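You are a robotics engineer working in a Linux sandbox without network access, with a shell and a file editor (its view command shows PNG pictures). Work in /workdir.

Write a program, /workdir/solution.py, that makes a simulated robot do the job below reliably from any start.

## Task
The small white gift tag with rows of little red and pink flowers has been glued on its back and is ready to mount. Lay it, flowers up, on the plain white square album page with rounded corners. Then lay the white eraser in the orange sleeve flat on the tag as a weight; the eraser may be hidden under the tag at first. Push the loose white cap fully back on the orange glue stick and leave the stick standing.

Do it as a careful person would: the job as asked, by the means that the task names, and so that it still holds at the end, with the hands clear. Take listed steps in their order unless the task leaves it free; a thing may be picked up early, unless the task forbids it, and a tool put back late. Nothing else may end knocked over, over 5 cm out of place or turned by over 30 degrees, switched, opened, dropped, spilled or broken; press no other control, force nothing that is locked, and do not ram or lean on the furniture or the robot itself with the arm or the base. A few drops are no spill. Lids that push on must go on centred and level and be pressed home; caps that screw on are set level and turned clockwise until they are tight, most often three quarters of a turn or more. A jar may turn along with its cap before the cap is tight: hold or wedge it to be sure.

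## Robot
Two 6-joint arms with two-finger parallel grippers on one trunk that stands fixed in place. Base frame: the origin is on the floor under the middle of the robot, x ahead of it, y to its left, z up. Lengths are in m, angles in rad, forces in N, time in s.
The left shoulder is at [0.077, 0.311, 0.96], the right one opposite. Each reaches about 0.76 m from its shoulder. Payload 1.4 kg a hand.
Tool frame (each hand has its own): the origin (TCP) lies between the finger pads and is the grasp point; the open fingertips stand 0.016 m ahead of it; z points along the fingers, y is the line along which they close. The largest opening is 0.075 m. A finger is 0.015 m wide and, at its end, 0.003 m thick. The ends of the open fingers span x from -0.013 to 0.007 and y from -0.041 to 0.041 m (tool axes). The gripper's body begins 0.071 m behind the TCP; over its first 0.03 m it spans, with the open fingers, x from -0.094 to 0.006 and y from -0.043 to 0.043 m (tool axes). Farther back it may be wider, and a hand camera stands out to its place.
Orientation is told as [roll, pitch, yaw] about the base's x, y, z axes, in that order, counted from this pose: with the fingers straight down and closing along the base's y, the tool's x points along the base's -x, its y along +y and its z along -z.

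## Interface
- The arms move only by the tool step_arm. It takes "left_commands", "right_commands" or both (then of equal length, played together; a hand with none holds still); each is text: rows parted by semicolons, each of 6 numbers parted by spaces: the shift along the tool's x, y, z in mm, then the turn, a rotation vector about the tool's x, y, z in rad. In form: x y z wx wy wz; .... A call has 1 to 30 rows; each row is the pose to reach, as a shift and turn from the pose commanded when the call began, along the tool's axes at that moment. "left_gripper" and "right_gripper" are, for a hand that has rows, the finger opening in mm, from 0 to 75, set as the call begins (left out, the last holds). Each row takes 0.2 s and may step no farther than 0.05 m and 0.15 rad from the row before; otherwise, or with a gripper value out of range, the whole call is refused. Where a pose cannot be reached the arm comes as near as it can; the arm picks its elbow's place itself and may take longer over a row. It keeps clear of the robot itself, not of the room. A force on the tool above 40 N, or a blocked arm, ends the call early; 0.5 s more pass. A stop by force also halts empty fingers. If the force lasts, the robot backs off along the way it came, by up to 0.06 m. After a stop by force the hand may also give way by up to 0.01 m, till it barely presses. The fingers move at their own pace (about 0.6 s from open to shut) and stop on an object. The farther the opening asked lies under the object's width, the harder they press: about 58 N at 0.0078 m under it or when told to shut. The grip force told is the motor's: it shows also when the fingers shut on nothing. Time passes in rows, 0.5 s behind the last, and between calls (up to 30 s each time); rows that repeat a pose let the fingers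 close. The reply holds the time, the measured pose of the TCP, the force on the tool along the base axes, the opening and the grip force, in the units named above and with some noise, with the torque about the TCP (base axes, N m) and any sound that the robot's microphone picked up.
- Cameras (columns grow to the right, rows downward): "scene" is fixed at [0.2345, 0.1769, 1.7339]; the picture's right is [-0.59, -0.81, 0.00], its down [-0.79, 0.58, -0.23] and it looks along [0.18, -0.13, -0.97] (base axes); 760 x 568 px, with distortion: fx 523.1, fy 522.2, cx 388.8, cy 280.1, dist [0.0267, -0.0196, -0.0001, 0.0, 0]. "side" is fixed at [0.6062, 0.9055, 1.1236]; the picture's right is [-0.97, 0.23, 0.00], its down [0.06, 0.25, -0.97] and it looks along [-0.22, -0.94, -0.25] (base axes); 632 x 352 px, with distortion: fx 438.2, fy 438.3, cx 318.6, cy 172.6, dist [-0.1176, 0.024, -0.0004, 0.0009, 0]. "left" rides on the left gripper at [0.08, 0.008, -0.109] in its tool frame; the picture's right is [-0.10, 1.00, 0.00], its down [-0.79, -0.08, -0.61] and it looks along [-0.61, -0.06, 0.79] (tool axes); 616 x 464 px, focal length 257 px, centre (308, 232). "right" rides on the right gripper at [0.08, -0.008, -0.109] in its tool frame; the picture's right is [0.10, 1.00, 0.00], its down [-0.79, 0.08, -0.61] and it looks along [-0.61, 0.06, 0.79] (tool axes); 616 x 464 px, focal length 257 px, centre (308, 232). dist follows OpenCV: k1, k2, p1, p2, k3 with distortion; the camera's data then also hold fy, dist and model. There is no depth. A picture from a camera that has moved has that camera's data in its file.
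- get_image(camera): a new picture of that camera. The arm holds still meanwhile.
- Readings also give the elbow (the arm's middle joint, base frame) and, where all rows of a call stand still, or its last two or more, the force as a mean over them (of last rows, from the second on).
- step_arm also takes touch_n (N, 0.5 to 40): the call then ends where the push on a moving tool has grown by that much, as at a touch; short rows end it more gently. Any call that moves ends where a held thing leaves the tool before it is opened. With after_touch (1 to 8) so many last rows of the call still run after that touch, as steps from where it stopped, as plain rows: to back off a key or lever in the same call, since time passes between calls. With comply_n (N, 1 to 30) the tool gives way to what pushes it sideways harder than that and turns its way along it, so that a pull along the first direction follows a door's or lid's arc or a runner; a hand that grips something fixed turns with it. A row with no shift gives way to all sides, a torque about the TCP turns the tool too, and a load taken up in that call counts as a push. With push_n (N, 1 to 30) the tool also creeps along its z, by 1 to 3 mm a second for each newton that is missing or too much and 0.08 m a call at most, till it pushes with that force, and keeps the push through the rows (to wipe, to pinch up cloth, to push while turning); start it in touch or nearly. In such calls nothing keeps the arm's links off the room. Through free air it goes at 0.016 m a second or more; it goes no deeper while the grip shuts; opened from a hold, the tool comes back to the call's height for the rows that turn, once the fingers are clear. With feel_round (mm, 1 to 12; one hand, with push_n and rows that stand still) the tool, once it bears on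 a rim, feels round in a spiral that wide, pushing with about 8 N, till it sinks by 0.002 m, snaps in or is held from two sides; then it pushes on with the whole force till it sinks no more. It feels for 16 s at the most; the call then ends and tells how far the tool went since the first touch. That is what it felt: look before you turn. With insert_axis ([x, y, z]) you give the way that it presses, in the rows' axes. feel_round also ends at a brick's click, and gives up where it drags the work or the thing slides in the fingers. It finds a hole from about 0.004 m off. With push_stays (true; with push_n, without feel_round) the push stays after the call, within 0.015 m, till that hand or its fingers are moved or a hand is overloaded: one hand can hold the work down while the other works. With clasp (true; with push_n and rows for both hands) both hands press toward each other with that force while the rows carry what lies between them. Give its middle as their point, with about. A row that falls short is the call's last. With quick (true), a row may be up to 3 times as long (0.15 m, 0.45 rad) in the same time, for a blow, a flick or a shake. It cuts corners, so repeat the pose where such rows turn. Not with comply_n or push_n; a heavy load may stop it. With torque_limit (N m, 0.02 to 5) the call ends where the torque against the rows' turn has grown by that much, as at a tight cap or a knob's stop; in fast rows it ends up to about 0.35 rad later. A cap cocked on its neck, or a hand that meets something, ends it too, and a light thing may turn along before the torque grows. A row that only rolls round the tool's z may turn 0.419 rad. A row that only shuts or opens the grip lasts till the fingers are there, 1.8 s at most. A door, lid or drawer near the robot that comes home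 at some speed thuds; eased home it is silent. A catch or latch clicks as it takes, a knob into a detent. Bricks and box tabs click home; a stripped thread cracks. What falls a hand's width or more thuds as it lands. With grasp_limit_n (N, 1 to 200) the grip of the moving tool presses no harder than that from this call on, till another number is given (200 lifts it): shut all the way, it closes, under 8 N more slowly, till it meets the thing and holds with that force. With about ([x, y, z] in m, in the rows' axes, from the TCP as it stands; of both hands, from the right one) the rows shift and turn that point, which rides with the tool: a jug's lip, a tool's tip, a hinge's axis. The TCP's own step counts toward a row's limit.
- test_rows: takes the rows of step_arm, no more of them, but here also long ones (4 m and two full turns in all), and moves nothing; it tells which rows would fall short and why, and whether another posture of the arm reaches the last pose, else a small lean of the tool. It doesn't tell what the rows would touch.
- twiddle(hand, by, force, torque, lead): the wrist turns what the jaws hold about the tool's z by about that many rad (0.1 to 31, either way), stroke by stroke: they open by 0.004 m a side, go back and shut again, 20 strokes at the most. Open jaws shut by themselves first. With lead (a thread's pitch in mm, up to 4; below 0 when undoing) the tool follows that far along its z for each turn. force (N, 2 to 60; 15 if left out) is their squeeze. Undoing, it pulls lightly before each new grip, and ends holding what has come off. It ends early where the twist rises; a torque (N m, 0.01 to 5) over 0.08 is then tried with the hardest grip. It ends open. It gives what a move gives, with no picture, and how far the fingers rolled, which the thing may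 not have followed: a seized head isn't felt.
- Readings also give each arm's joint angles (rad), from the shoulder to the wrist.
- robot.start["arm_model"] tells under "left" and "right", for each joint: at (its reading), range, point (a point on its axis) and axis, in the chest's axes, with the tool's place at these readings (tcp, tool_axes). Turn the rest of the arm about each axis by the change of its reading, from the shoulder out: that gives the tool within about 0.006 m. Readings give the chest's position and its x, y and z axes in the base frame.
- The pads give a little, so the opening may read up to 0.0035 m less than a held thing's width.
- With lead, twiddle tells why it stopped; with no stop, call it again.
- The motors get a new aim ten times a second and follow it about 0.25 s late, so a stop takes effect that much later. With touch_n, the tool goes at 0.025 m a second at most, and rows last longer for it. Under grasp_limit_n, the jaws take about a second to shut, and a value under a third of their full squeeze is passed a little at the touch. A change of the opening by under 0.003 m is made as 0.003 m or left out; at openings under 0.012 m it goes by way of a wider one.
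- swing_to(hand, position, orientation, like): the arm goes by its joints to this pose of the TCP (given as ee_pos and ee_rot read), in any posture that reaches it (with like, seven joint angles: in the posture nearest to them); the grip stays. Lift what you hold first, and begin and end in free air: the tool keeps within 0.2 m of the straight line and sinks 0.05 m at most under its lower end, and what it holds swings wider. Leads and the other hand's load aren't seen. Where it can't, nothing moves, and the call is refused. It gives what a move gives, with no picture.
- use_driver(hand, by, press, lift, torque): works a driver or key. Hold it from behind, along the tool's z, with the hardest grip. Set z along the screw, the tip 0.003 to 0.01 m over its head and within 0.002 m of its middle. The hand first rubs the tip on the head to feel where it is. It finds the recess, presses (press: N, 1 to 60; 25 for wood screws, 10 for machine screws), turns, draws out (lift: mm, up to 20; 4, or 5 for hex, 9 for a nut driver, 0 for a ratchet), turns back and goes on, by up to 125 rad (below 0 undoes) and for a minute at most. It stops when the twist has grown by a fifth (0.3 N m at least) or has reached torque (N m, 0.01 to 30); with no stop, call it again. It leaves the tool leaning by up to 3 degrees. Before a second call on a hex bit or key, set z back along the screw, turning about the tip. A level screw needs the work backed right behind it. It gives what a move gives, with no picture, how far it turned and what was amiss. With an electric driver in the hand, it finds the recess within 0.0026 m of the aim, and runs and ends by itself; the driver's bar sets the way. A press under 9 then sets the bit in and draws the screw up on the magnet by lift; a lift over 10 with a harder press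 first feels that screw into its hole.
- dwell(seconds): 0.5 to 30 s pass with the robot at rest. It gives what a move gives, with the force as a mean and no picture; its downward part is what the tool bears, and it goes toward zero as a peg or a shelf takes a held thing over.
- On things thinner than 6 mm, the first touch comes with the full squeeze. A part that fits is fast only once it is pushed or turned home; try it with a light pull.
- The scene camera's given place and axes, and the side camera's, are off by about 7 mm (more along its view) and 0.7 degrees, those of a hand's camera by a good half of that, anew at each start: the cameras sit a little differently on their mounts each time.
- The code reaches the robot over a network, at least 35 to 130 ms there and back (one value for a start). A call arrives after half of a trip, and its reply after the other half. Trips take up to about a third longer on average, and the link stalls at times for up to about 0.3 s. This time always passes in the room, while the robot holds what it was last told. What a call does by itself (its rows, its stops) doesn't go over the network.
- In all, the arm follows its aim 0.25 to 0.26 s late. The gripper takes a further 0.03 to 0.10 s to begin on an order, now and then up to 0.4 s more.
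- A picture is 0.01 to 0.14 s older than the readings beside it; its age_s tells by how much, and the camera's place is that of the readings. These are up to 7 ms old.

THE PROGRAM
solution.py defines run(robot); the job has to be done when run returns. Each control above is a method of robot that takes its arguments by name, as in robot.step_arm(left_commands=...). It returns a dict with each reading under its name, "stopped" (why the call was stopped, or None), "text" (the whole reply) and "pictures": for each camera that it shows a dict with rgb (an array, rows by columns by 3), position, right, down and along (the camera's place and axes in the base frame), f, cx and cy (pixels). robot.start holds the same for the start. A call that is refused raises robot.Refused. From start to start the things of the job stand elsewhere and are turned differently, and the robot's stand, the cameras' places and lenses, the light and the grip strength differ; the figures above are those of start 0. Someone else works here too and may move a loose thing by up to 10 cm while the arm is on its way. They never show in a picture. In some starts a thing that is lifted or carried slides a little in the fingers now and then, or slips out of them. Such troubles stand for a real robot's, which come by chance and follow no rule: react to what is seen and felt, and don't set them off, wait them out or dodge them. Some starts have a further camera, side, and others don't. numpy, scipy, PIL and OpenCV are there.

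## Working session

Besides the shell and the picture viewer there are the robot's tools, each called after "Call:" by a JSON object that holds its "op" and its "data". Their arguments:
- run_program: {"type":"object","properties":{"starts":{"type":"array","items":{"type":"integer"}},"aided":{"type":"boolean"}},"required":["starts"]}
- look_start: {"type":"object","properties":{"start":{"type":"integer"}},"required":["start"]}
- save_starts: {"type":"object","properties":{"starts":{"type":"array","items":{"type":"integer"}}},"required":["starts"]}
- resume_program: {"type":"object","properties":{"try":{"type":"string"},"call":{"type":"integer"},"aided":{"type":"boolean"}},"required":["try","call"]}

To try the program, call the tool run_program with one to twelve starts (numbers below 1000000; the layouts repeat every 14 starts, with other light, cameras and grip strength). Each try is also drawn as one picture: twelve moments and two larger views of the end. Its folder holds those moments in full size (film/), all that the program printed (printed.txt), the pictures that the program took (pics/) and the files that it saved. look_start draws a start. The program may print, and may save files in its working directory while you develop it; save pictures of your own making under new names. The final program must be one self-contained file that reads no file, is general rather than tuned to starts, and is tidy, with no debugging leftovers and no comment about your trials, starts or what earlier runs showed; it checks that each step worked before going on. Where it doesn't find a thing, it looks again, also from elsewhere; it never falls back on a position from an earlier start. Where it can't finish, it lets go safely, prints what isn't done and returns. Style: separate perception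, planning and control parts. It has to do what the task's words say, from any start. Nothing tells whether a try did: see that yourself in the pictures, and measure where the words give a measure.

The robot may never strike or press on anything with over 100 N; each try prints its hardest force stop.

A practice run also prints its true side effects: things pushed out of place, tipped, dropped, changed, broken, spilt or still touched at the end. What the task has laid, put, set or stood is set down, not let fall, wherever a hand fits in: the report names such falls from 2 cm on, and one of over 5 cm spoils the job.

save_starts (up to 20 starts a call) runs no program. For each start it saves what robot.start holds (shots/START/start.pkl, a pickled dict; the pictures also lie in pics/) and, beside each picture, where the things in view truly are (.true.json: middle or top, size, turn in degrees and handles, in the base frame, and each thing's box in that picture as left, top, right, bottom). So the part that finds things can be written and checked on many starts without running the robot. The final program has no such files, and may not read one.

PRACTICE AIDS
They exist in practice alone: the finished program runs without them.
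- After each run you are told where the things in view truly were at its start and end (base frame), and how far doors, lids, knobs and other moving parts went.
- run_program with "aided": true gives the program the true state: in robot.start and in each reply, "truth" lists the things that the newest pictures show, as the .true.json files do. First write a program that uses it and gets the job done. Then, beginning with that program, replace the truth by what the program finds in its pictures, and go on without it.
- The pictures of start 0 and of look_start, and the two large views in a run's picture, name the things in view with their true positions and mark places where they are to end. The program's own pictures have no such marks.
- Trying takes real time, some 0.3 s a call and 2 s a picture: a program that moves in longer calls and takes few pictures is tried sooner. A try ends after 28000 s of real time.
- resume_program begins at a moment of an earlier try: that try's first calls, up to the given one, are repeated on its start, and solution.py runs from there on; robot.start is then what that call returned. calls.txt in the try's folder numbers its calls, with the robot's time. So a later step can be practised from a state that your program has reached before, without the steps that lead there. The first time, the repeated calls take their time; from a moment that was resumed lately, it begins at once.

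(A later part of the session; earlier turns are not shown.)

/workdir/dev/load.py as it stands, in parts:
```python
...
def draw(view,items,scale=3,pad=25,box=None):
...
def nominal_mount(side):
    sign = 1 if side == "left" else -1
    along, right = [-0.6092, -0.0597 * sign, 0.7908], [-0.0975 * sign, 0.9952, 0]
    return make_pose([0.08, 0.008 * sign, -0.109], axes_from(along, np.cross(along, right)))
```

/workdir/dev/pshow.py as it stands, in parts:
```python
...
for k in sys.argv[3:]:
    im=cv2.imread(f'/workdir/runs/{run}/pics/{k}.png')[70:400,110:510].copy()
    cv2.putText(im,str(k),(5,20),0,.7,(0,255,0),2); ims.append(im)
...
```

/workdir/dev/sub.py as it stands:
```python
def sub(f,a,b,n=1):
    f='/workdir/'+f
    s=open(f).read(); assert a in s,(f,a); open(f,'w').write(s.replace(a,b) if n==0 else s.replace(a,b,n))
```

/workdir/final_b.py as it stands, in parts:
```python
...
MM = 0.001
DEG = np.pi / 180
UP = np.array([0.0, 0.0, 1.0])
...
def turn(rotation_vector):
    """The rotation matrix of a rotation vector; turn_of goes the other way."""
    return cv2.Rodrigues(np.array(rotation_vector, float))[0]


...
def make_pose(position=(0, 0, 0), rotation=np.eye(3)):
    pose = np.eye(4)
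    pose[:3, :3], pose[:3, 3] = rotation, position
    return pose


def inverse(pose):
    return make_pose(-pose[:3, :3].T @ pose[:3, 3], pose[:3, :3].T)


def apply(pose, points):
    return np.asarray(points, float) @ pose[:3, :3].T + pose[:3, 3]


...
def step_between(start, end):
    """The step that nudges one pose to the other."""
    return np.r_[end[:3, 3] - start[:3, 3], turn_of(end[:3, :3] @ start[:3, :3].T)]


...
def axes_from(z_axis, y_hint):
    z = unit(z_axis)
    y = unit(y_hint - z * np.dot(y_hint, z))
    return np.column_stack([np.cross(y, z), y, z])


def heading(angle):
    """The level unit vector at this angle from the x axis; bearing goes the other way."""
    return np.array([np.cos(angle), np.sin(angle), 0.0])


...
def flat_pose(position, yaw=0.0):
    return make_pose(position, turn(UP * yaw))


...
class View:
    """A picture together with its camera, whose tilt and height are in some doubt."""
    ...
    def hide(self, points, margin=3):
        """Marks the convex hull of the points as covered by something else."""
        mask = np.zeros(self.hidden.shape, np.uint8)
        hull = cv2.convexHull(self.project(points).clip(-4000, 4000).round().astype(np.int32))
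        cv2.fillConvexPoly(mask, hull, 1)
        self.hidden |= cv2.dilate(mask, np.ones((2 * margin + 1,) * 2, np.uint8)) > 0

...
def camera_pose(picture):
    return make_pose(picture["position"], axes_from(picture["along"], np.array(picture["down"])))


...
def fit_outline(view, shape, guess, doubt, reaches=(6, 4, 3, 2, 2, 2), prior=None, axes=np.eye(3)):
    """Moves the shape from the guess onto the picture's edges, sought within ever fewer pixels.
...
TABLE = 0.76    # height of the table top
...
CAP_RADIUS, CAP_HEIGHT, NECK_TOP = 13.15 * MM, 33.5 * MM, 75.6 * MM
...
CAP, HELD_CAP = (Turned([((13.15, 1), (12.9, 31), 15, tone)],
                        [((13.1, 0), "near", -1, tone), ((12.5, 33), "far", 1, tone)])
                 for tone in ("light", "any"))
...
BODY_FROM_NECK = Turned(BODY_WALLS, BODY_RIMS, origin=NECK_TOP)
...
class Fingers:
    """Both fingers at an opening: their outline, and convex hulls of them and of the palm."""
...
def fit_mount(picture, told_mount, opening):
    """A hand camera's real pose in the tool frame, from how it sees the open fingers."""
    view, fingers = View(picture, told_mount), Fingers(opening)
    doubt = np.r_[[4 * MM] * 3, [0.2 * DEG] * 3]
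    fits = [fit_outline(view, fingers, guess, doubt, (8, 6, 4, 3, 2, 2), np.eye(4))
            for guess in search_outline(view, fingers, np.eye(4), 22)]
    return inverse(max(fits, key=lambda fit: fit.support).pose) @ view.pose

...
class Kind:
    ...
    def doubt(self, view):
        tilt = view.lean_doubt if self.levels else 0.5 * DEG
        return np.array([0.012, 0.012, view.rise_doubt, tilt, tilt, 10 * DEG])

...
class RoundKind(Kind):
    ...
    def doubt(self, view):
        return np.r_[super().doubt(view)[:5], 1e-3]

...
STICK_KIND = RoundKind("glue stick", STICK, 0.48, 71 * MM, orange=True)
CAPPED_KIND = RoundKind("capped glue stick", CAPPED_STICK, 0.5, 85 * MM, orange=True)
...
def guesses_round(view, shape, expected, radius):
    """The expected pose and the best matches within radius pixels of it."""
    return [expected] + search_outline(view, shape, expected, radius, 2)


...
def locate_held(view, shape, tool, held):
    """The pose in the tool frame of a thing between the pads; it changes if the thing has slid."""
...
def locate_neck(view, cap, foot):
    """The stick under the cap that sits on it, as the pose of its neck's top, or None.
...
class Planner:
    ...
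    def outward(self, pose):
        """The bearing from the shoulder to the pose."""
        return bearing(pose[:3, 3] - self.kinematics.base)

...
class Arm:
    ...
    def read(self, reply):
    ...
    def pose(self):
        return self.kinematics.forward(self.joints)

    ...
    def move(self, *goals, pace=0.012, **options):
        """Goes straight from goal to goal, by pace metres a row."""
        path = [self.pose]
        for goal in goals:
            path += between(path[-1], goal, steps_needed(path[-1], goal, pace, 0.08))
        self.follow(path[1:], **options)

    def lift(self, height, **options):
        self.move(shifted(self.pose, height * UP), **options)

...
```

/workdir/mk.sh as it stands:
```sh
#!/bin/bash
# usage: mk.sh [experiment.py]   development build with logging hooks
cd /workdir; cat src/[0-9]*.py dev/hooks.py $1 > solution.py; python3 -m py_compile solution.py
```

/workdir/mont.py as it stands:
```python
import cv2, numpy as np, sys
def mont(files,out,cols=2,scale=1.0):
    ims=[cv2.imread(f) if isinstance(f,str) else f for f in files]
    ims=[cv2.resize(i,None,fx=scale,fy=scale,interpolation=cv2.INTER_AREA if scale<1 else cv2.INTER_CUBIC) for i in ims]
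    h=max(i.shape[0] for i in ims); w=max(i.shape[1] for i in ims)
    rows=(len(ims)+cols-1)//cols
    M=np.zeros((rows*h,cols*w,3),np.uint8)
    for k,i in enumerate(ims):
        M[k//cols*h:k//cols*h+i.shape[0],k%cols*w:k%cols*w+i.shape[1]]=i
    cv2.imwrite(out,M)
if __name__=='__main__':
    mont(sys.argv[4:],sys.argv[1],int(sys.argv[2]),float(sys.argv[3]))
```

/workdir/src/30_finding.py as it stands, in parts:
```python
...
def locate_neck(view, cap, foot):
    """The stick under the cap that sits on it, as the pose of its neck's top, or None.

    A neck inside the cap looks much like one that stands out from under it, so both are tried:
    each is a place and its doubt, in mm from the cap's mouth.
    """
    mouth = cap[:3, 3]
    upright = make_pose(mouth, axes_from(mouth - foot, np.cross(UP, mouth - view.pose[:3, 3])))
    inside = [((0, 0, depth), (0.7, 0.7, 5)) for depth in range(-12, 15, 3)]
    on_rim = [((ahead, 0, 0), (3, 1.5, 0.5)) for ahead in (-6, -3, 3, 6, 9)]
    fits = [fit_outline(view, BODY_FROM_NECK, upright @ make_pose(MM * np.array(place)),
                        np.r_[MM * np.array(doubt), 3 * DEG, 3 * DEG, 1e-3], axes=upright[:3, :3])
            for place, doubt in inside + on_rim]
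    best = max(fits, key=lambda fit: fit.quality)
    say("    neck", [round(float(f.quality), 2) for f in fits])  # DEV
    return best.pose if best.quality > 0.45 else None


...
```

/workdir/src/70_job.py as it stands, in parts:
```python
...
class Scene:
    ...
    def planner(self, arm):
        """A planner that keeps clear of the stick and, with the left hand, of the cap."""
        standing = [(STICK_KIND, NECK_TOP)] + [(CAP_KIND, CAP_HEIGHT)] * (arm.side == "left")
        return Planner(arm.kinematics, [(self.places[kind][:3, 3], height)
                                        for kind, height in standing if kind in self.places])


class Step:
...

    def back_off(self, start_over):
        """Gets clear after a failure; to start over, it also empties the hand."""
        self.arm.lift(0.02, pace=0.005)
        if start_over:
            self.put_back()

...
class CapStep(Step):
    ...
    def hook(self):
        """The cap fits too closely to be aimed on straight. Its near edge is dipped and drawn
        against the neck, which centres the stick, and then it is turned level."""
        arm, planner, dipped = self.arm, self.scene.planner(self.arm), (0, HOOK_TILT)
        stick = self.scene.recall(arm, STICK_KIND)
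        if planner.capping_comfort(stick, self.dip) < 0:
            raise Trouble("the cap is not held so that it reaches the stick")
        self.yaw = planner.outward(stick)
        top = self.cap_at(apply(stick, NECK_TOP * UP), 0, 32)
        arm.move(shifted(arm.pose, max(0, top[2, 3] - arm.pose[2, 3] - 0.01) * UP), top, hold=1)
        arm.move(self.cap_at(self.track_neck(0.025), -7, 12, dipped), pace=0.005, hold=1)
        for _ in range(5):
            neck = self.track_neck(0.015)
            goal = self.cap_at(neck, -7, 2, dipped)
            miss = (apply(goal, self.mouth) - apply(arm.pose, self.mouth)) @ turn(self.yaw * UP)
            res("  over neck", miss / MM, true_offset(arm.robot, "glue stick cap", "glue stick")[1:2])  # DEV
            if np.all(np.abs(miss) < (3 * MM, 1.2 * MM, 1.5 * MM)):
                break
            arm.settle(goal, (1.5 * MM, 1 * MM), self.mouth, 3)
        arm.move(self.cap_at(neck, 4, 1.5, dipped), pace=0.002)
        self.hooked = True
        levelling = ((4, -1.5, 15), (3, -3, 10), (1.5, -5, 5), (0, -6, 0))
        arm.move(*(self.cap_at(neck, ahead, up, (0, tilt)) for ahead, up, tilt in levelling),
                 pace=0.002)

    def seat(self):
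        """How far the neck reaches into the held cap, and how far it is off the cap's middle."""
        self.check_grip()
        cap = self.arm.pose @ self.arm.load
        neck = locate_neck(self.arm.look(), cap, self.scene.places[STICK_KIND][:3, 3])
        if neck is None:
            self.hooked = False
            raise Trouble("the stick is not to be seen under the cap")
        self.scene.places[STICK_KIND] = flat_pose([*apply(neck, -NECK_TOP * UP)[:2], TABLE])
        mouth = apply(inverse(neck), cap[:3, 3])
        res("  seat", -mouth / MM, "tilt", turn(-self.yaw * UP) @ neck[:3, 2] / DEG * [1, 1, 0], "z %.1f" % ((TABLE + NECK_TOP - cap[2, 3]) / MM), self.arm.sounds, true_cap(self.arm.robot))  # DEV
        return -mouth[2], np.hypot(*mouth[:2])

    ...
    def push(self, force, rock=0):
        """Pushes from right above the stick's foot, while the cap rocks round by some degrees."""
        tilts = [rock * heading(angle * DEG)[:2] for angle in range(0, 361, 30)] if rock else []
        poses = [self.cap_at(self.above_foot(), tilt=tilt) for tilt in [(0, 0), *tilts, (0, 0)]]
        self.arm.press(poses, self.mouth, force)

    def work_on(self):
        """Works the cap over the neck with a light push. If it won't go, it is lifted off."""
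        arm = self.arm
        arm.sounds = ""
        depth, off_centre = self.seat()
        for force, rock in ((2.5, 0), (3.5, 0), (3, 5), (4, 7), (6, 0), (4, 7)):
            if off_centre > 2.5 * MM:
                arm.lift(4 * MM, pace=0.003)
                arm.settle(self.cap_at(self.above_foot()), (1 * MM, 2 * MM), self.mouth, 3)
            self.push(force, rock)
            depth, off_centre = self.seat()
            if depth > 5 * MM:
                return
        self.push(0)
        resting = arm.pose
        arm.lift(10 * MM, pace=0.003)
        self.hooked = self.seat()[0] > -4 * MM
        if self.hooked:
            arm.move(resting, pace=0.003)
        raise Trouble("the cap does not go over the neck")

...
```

View /workdir/v/a.png

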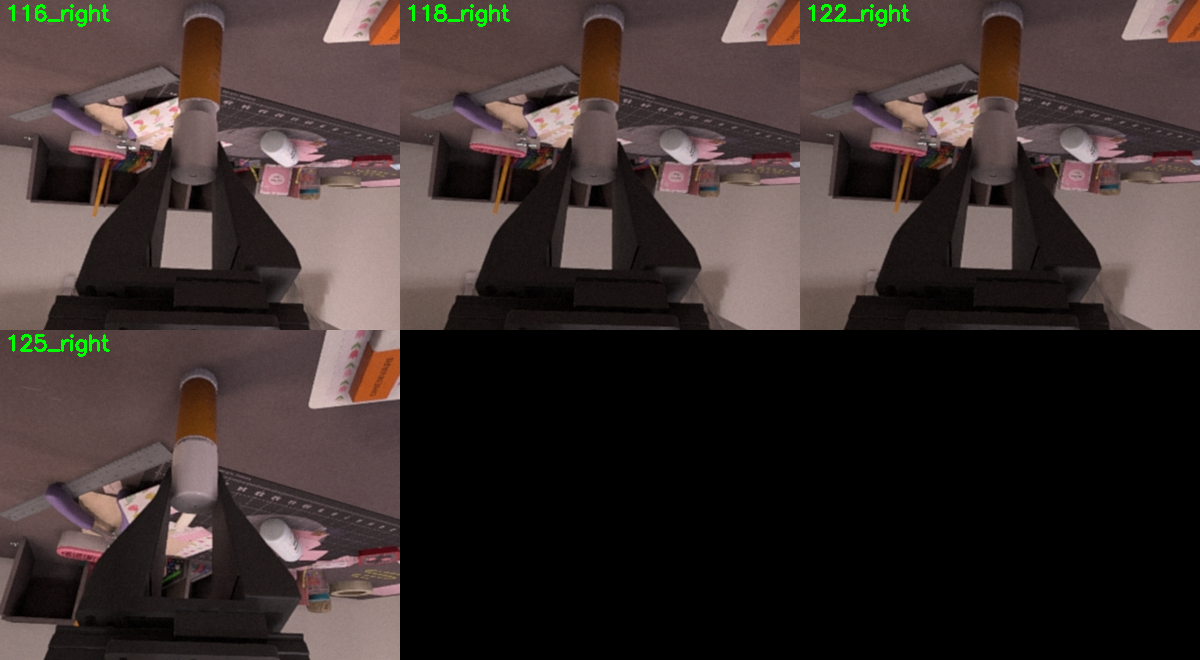

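```bash
cd /workdir; cat > dev/c118.py <<'E'
from load import *
from PIL import Image
def pic(run,k):
    d=json.load(open(f'/workdir/runs/{run}/pics/{k}.json')); d['rgb']=np.array(Image.open(f'/workdir/runs/{run}/pics/{k}.png').convert('RGB')); return d
run='064_start118'
p0=pic(run,'000_right'); told=nominal_mount('right')
mount=fit_mount(p0,told,0.0751)
print(step_between(told,mount)*np.repeat([1e3,57.3],3))
def vw(k,op=0.0255):
    p=pic(run,k); tool=camera_pose(p)@inverse(told)
    v=View(p,tool@mount,4*DEG,0.015)
    for h in Fingers(op).hulls: v.hide(apply(tool,h),2)
    return v,tool
ims=[]
for k in ('108','111','113','116','118','122','125'):
    v,tool=vw(k+'_right')
    print(k,'tool',tool[:3,3]/MM, 'dip',np.arcsin(-tool[2,2])/DEG)
    for kind in (STICK_KIND,CAPPED_KIND):
        g=[flat_pose([0.60+dx,-0.132+dy,TABLE]) for dx in(-.01,0,.01) for dy in (-.01,0,.01)]
        fits=[fit_outline(v,kind.shape,q,kind.doubt(v)) for gg in g for q in guesses_round(v,kind.shape,gg,25)]
        b=max(fits,key=lambda f:f.quality)
        print('   ',kind.name,'%.2f'%b.quality,b.position/MM,b.pose[:3,2]/DEG, 'neck in tool', apply(inverse(tool)@b.pose,NECK_TOP*UP)/MM)
        if k in('122','125'): ims.append(draw(v,[(kind.shape,b.pose)],4))
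mont(ims,'/workdir/v/a.png',4,1)
E
cd dev; python3 c118.py
```

```text
[ 5.6   1.32  0.24 -0.47 -0.1   0.2 ]
108 tool [ 436.92 -142.47  798.06] dip 60.413505080790934
    glue stick 0.43 [592.31 -94.04 757.68] [-9.09 -5.59 56.29] neck in tool [-145.61  -18.4    43.08]
    capped glue stick 0.38 [576.78 -91.08 767.72] [ 5.42 -3.21 56.95] neck in tool [-155.93  -13.98   36.51]
111 tool [ 600.64 -131.65  909.24] dip 56.419597905809425
    glue stick 0.79 [ 615.18 -124.54  774.15] [-4.44 -3.03 57.04] neck in tool [25.33 -2.06 54.93]
    capped glue stick 0.51 [ 615.42 -124.43  773.74] [-4.26 -2.96 57.06] neck in tool [25.11 -2.03 55.55]
113 tool [ 584.   -139.15  890.18] dip 41.116106394442944
    glue stick 0.58 [ 612.25 -125.8   778.67] [-3.37 -2.28 57.15] neck in tool [10.23  1.37 43.25]
    capped glue stick 0.45 [ 611.14 -126.19  779.85] [-4.26 -2.75 57.07] neck in tool [11.05  1.16 40.66]
116 tool [ 588.43 -137.59  878.95] dip 43.359254864188564
    glue stick 0.45 [ 609.86 -126.4   779.88] [-5.1  -3.01 56.99] neck in tool [ 6.22  1.61 28.24]
    capped glue stick 0.52 [ 609.36 -126.56  780.39] [-5.45 -3.35 56.94] neck in tool [ 6.65  1.36 27.12]
118 tool [ 584.67 -137.    880.35] dip 42.67748197249575
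    glue stick 0.46 [ 610.46 -124.26  779.32] [-4.28 -2.58 57.08] neck in tool [ 3.95  1.76 33.7 ]
    capped glue stick 0.50 [ 610.27 -124.29  779.52] [-4.42 -2.83 57.05] neck in tool [ 4.15  1.54 33.23]
122 tool [ 584.96 -135.52  880.46] dip 42.38478109797569
    glue stick 0.44 [ 609.14 -123.76  779.71] [-4.84 -2.9  57.02] neck in tool [ 5.78  1.1  31.57]
    capped glue stick 0.50 [ 607.6  -124.37  781.34] [-6.18 -3.68 56.84] neck in tool [ 7.2   0.67 27.91]
125 tool [ 610.03 -127.68  875.22] dip 61.78363954289358
    glue stick 0.22 [ 605.15 -127.9   738.13] [ 4.28  1.8  57.11] neck in tool [27.93  0.27 55.11]
    capped glue stick 0.27 [ 615.95 -123.6   769.61] [ 8.79  4.   56.48] neck in tool [-2.55  2.52 36.72]
```

```bash
cd /workdir/dev; cat > c118b.py <<'E'
exec(open('c118.py').read().split("ims=[]")[0])
v,tool=vw('108_right')
g=flat_pose(tool[:3,3]-[0,0,0.028])
fits=[fit_outline(v,HELD_CAP,q,np.r_[[.004,.001,.004],[3*DEG]*2,1e-3]) for q in guesses_round(v,HELD_CAP,g,25)]
b=max(fits,key=lambda f:f.quality); load=inverse(tool)@b.pose; print(b.quality,load[:3,3]/MM, b.pose[:3,2]/DEG)
ims=[draw(v,[(HELD_CAP,b.pose)],4)]
for k in ('111','113','116','122','125'):
    v,tool=vw(k+'_right')
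    l2=locate_held(v,HELD_CAP,tool,load)
    f=fit_outline(v,HELD_CAP,tool@load,np.r_[[.002]*3,[3*DEG]*2,1e-3])
    print(k,step_between(load,l2)*np.repeat([1e3,57.3],3), 'free',f.quality, step_between(load,inverse(tool)@f.pose)*np.repeat([1e3,57.3],3))
    ims.append(draw(v,[(HELD_CAP,tool@load)],4,pad=50))
cap=tool@load; mouth=cap[:3,3]
print('cap axis',cap[:3,2]/DEG, mouth/MM)
for tilt in (-10,-5,0,5,10):
  up=make_pose(mouth,turn(heading(0.4+np.pi/2)*tilt*DEG)@cap[:3,:3])
  fs=[fit_outline(v,BODY_FROM_NECK,up@make_pose([0,0,d*MM]),np.r_[MM*np.array((.7,.7,5)),3*DEG,3*DEG,1e-3],axes=up[:3,:3]) for d in range(-12,22,3)]
  print(tilt,[round(float(f.quality),2) for f in fs]); b=max(fs,key=lambda f:f.quality); print('    ',apply(inverse(b.pose),mouth)/MM,b.pose[:3,2]/DEG, apply(b.pose,-NECK_TOP*UP)/MM)
  if tilt==0: ims.append(draw(v,[(BODY_FROM_NECK,b.pose)],4))
mont(ims,'/workdir/v/a.png',4,.6)
E
python3 c118b.py
```

```text
[ 5.6   1.32  0.24 -0.47 -0.1   0.2 ]
0.8286112936846488 [ 9.94 -0.24 27.  ] [-1.49  0.28 57.28]
111 [-1.01  0.39 -0.97 -0.82 -6.22  0.48] free 0.6798912993844042 [-1.01  0.54 -1.23 -2.09 -7.55  1.04]
113 [-1.2   0.22 -1.42 -0.88 -6.84  0.48] free 0.7393320096273096 [-0.49  0.51 -2.2  -1.75 -5.9   1.75]
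116 [-0.99  0.34 -1.56 -1.13 -6.86  0.61] free 0.6846734252581285 [-0.37  0.49 -2.28 -1.92 -6.28  1.87]
122 [-1.08  0.33 -1.43 -1.23 -6.73  0.63] free 0.7537327838160883 [-0.66  0.66 -2.08 -2.71 -7.17  2.74]
125 [-0.62  0.12 -1.04 -0.61 -5.43  0.38] free 0.676222039899595 [ 0.03  0.13 -1.87 -0.83 -4.37  0.33]
cap axis [-0.16  0.82 57.29] [ 613.67 -125.97  846.73]
-10 [0.1, 0.11, 0.11, 0.1, 0.76, 0.76, 0.76, 0.76, 0.76, 0.51, 0.5, 0.51]
     [  0.79   0.08 -12.28] [-7.71 -4.68 56.58] [ 621.4  -120.8   784.09]
-5 [0.06, 0.09, 0.15, 0.15, 0.11, 0.11, 0.75, 0.75, 0.75, 0.59, 0.59, 0.47]
     [  0.34  -0.15 -11.72] [-7.53 -4.61 56.61] [ 621.74 -120.65  783.59]
0 [0.06, 0.03, 0.04, 0.07, 0.08, 0.13, 0.33, 0.33, 0.32, 0.59, 0.59, 0.59]
     [ -0.66  -0.74 -13.74] [-4.93 -3.42 56.98] [ 619.71 -121.59  785.32]
5 [0.03, 0.04, 0.04, 0.04, 0.04, 0.06, 0.35, 0.35, 0.35, 0.32, 0.59, 0.59]
     [ -1.45  -1.11 -12.91] [-4.61 -3.31 57.01] [ 620.24 -121.37  784.53]
10 [0.05, 0.03, 0.03, 0.03, 0.05, 0.06, 0.28, 0.34, 0.29, 0.29, 0.28, 0.56]
     [ -2.    -1.6  -12.28] [-4.42 -3.02 57.05] [ 620.66 -121.21  783.93]
```

```bash
cd /workdir; cp -r src src_v8; cd dev; cat > e1.py <<'E'
from sub import sub
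sub('src/30_finding.py','''    A neck inside the cap looks much like one that stands out from under it, so both are tried:
    each is a place and its doubt, in mm from the cap's mouth.
    """
    mouth = cap[:3, 3]
    upright = make_pose(mouth, axes_from(mouth - foot, np.cross(UP, mouth - view.pose[:3, 3])))
    inside = [((0, 0, depth), (0.7, 0.7, 5)) for depth in range(-12, 15, 3)]
    on_rim = [((ahead, 0, 0), (3, 1.5, 0.5)) for ahead in (-6, -3, 3, 6, 9)]
    fits = [fit_outline(view, BODY_FROM_NECK, upright @ make_pose(MM * np.array(place)),
                        np.r_[MM * np.array(doubt), 3 * DEG, 3 * DEG, 1e-3], axes=upright[:3, :3])
            for place, doubt in inside + on_rim]
''','''    A neck inside the cap looks much like one that stands out from under it, so both are tried:
    each is a place and its doubt, in mm from the cap's mouth. The stick may lean toward where its
    foot was last, or stand in line with the cap.
    """
    mouth, across = cap[:3, 3], np.cross(UP, cap[:3, 3] - view.pose[:3, 3])
    leans = [make_pose(mouth, axes_from(axis, across)) for axis in (mouth - foot, cap[:3, 2])]
    inside = [((0, 0, depth), (0.7, 0.7, 5)) for depth in range(-12, 18, 3)]
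    on_rim = [((ahead, 0, 0), (3, 1.5, 0.5)) for ahead in (-6, -3, 3, 6, 9)]
    fits = [fit_outline(view, BODY_FROM_NECK, lean @ make_pose(MM * np.array(place)),
                        np.r_[MM * np.array(doubt), 3 * DEG, 3 * DEG, 1e-3], axes=lean[:3, :3])
            for lean, (place, doubt) in product(leans, inside + on_rim)]
''')
sub('src/70_job.py','''        self.yaw = planner.outward(stick)
        top =''','''        self.yaw, arm.sounds = planner.outward(stick), ""
        top =''')
sub('src/70_job.py','''        if neck is None:
            self.hooked = False
            raise''','''        if neck is None:
            raise''')
sub('src/70_job.py','''        """Works the cap over the neck with a light push. If it won't go, it is lifted off."""
        arm = self.arm
        arm.sounds = ""
''','''        """Works the cap over the neck with a light push."""
        arm = self.arm
''')
sub('src/70_job.py','''        self.push(0)
        resting = arm.pose
        arm.lift(10 * MM, pace=0.003)
        self.hooked = self.seat()[0] > -4 * MM
        if self.hooked:
            arm.move(resting, pace=0.003)
        raise''','''        raise''')
sub('src/70_job.py','''    def back_off(self, start_over):
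        if not self.engaged:
            super().back_off(start_over)
''','''    def lift_off(self):
        """Lifts the cap off the neck; if the stick comes along, it is set down again."""
        self.push(0)
        resting, self.hooked = self.arm.pose, False
        self.arm.lift(10 * MM, pace=0.003)
        with suppress(Trouble):
            self.hooked = self.seat()[0] > -4 * MM
        if self.hooked:
            self.arm.move(resting, pace=0.003)

    def back_off(self, start_over):
        if self.engaged:
            self.lift_off()
        if not self.engaged:
            super().back_off(start_over)
''')
E
python3 e1.py; cd ..; grep -h "neck \[" runs/06[1235]_*/dev.txt | python3 -c "
import sys,numpy as np
q=[max(eval(l.split('neck')[1])) for l in sys.stdin]; print(len(q),np.percentile(q,[0,1,5,25,50]))"; for d in runs/06[1235]_*; do echo $d $(grep -m1 "  seat" $d/res.txt); done
```

```text
runs/061_start52 seat [-0.38 -0.05 1.1 ] tilt [ 6.72 -0.5 0. ] z -0.4 ((0.852, 0), 6)
runs/061_start53 seat [0.01 0.04 4.52] tilt [ 2.02 -1.27 0. ] z 3.6 ((0.849, 1), 2)
runs/061_start54 seat [-0.36 -0. 4.25] tilt [ 0.67 -0.37 0. ] z 4.5 ((0.849, 0), 1)
runs/061_start55 seat [-0.39 0. 4.42] tilt [ 0.47 -0.58 0. ] z 2.9 ((0.848, 2), 1)
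runs/061_start56 seat [0.34 0.09 2.86] tilt [3.37 1.2 0. ] z 2.2 ((0.851, 0), 4)
runs/061_start57 seat [-0.23 0.08 3.81] tilt [1.87 0.95 0. ] z 3.4 ((0.85, 1), 2)
runs/061_start58 seat [0.06 0.05 4.18] tilt [ 1.17 -0.61 0. ] z 4.7 ((0.849, 0), 1)
runs/061_start59 seat [ 1.01 -0.05 0.19] tilt [4.6 0.06 0. ] z 0.1 ((0.853, 0), 4)
runs/061_start60 seat [-0.21 0.02 2.63] tilt [ 5.71 -0.81 0. ] z 2.9 ((0.85, 0), 5)
runs/061_start61 seat [1.22 0.3 0.4 ] tilt [6.46 0.55 0. ] z 1.2 ((0.852, 1), 6)
runs/061_start62 seat [0.75 0.03 4.07] tilt [ 3.32 -1.34 0. ] z 3.2 ((0.853, 0), 4)
runs/061_start63 seat [3. 0.2 0.39] tilt [6.68 0.52 0. ] z 2.2 ((0.852, 3), 7)
runs/062_start64 seat [-1.46 0.05 5.05] tilt [ 3.29 -0.21 0. ] z 2.8 ((0.849, 2), 2)
runs/062_start65 seat [1.74 0.11 0.04] tilt [ 6.19 -0.7 0. ] z 0.8 ((0.852, 1), 5)
runs/062_start66 seat [-0.55 -0.05 0.95] tilt [6.7 1.05 0. ] z -0.2 ((0.853, 2), 7)
runs/062_start67 seat [0.05 0. 1.23] tilt [ 5.08 -0.21 0. ] z 1.0 ((0.853, 1), 5)
runs/062_start68 seat [0.41 0.27 1.52] tilt [ 4.59 -0.21 0. ] z 0.4 ((0.853, 1), 5)
runs/062_start69 seat [-0.45 0.16 3.66] tilt [ 2.81 -2.05 0. ] z 1.8 ((0.849, 3), 3)
runs/062_start70 seat [2.23 0.05 0.94] tilt [5.82 0.17 0. ] z 2.2 ((0.851, 0), 5)
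runs/062_start71 seat [-0.2 -0.03 1.41] tilt [6.11 0.35 0. ] z 0.9 ((0.852, 0), 7)
runs/062_start72 seat [-0.24 0.06 4.86] tilt [ 1.2 -0.47 0. ] z 4.6 ((0.848, 1), 1)
runs/062_start73 seat [-0.3 -0.1 4.78] tilt [ 1.14 -0.2 0. ] z 4.4 ((0.848, 1), 1)
runs/062_start74 seat [-0.4 0.06 4.77] tilt [ 1.42 -0.44 0. ] z 4.8 ((0.848, 2), 2)
runs/062_start75 seat [0.38 0.05 1.3 ] tilt [ 7.31 -0.44 0. ] z 1.3 ((0.852, 1), 8)
runs/063_start65 seat [0.81 0.13 0.03] tilt [ 6.93 -0.25 0. ] z 0.9 ((0.852, 1), 6)
runs/063_start69 seat [-0.41 0.21 0.83] tilt [ 4.8 -0.03 0. ] z 0.9 ((0.853, 1), 5)
runs/063_start76 seat [-0.47 -0.14 0.68] tilt [ 3.06 -0.72 0. ] z 0.4 ((0.853, 0), 2)
runs/063_start77 seat [0.01 0.19 1.92] tilt [ 4.46 -1.24 0. ] z 2.2 ((0.852, 3), 4)
runs/063_start78 seat [-0.94 0.01 6.99] tilt [-0.11 0.13 0. ] z 5.5 ((0.847, 0), 0)
runs/063_start79 seat [-0.04 0.12 3.3 ] tilt [4.85 0.71 0. ] z 2.1 ((0.85, 1), 4)
runs/063_start80 seat [-0.56 -0.08 1.47] tilt [4.39 0.28 0. ] z 0.2 ((0.852, 2), 4)
runs/063_start81 seat [-0.4 -0.07 1.2 ] tilt [ 4.56 -1.05 0. ] z 0.7 ((0.853, 1), 5)
runs/063_start82 seat [0.1 0.05 1.2 ] tilt [ 4.99 -0.21 0. ] z 0.3 ((0.853, 1), 4)
runs/063_start83 seat [-0.02 0.32 0.36] tilt [ 5.18 -0.75 0. ] z -0.0 ((0.853, 1), 5)
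runs/063_start84 seat [-0.1 0.06 4.41] tilt [ 2.11 -0.1 0. ] z 4.0 ((0.849, 1), 2)
runs/063_start85 seat [-0.32 -0.16 3.58] tilt [2.73 0.79 0. ] z 2.5 ((0.85, 1), 4)
runs/065_start118 seat [-0.74 0.11 0.64] tilt [ 2.88 -0.26 0. ] z 0.1 ((0.853, 1), 3)Traceback (most recent call last):
  File "<string>", line 3, in <module>
    q=[max(eval(l.split('neck')[1])) for l in sys.stdin]; print(len(q),np.percentile(q,[0,1,5,25,50]))
           ~~~~^^^^^^^^^^^^^^^^^^^^
  File "<string>", line 1
    [  2.89   2.14 -11.8 ] (array([-17.,  -4.,  63.]),)
       ^^^^^^^^^^^^^^^^^
SyntaxError: invalid syntax. Perhaps you forgot a comma?
```

```bash
cd /workdir/dev; cat > c118c.py <<'E'
exec(open('c118.py').read().split("ims=[]")[0])
import time
v,tool=vw('108_right')
g=flat_pose(tool[:3,3]-[0,0,0.028])
fits=[fit_outline(v,HELD_CAP,q,np.r_[[.004,.001,.004],[3*DEG]*2,1e-3]) for q in guesses_round(v,HELD_CAP,g,25)]
load=inverse(tool)@max(fits,key=lambda f:f.quality).pose
v,tool=vw('122_right'); load=locate_held(v,HELD_CAP,tool,load)
v,tool=vw('125_right'); cap=tool@load
import load as L
L.say=lambda *a: print(max(a[1][:15]),max(a[1][15:]))
for foot in ([609,-124,780],[615,-124,780],[621,-121,780],[605,-128,780]):
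    t=time.time(); n=locate_neck(v,cap,np.array(foot)*MM); print(foot, n is not None and apply(inverse(n),cap[:3,3])/MM, time.time()-t)
E
python3 c118c.py; cd ..; ./mk.sh; grep -h "^    neck \[" runs/06[1235]_*/dev.txt | python3 -c "
import sys,numpy as np
q=[max(eval(l.split('neck')[1])) for l in sys.stdin]; print(len(q),np.percentile(q,[0,1,5,25,50]))"
```

```text
[ 5.6   1.32  0.24 -0.47 -0.1   0.2 ]
0.59 0.75
[609, -124, 780] [  0.77   0.03 -10.  ] 0.3857109546661377
0.73 0.75
[615, -124, 780] [  0.77   0.03 -10.  ] 0.3821866512298584
0.75 0.75
[621, -121, 780] [  0.81   0.03 -10.04] 0.37981224060058594
0.31 0.75
[605, -128, 780] [  0.77   0.03 -10.  ] 0.3819437026977539
195 [0.52   0.5888 0.65   0.7    0.73  ]
```

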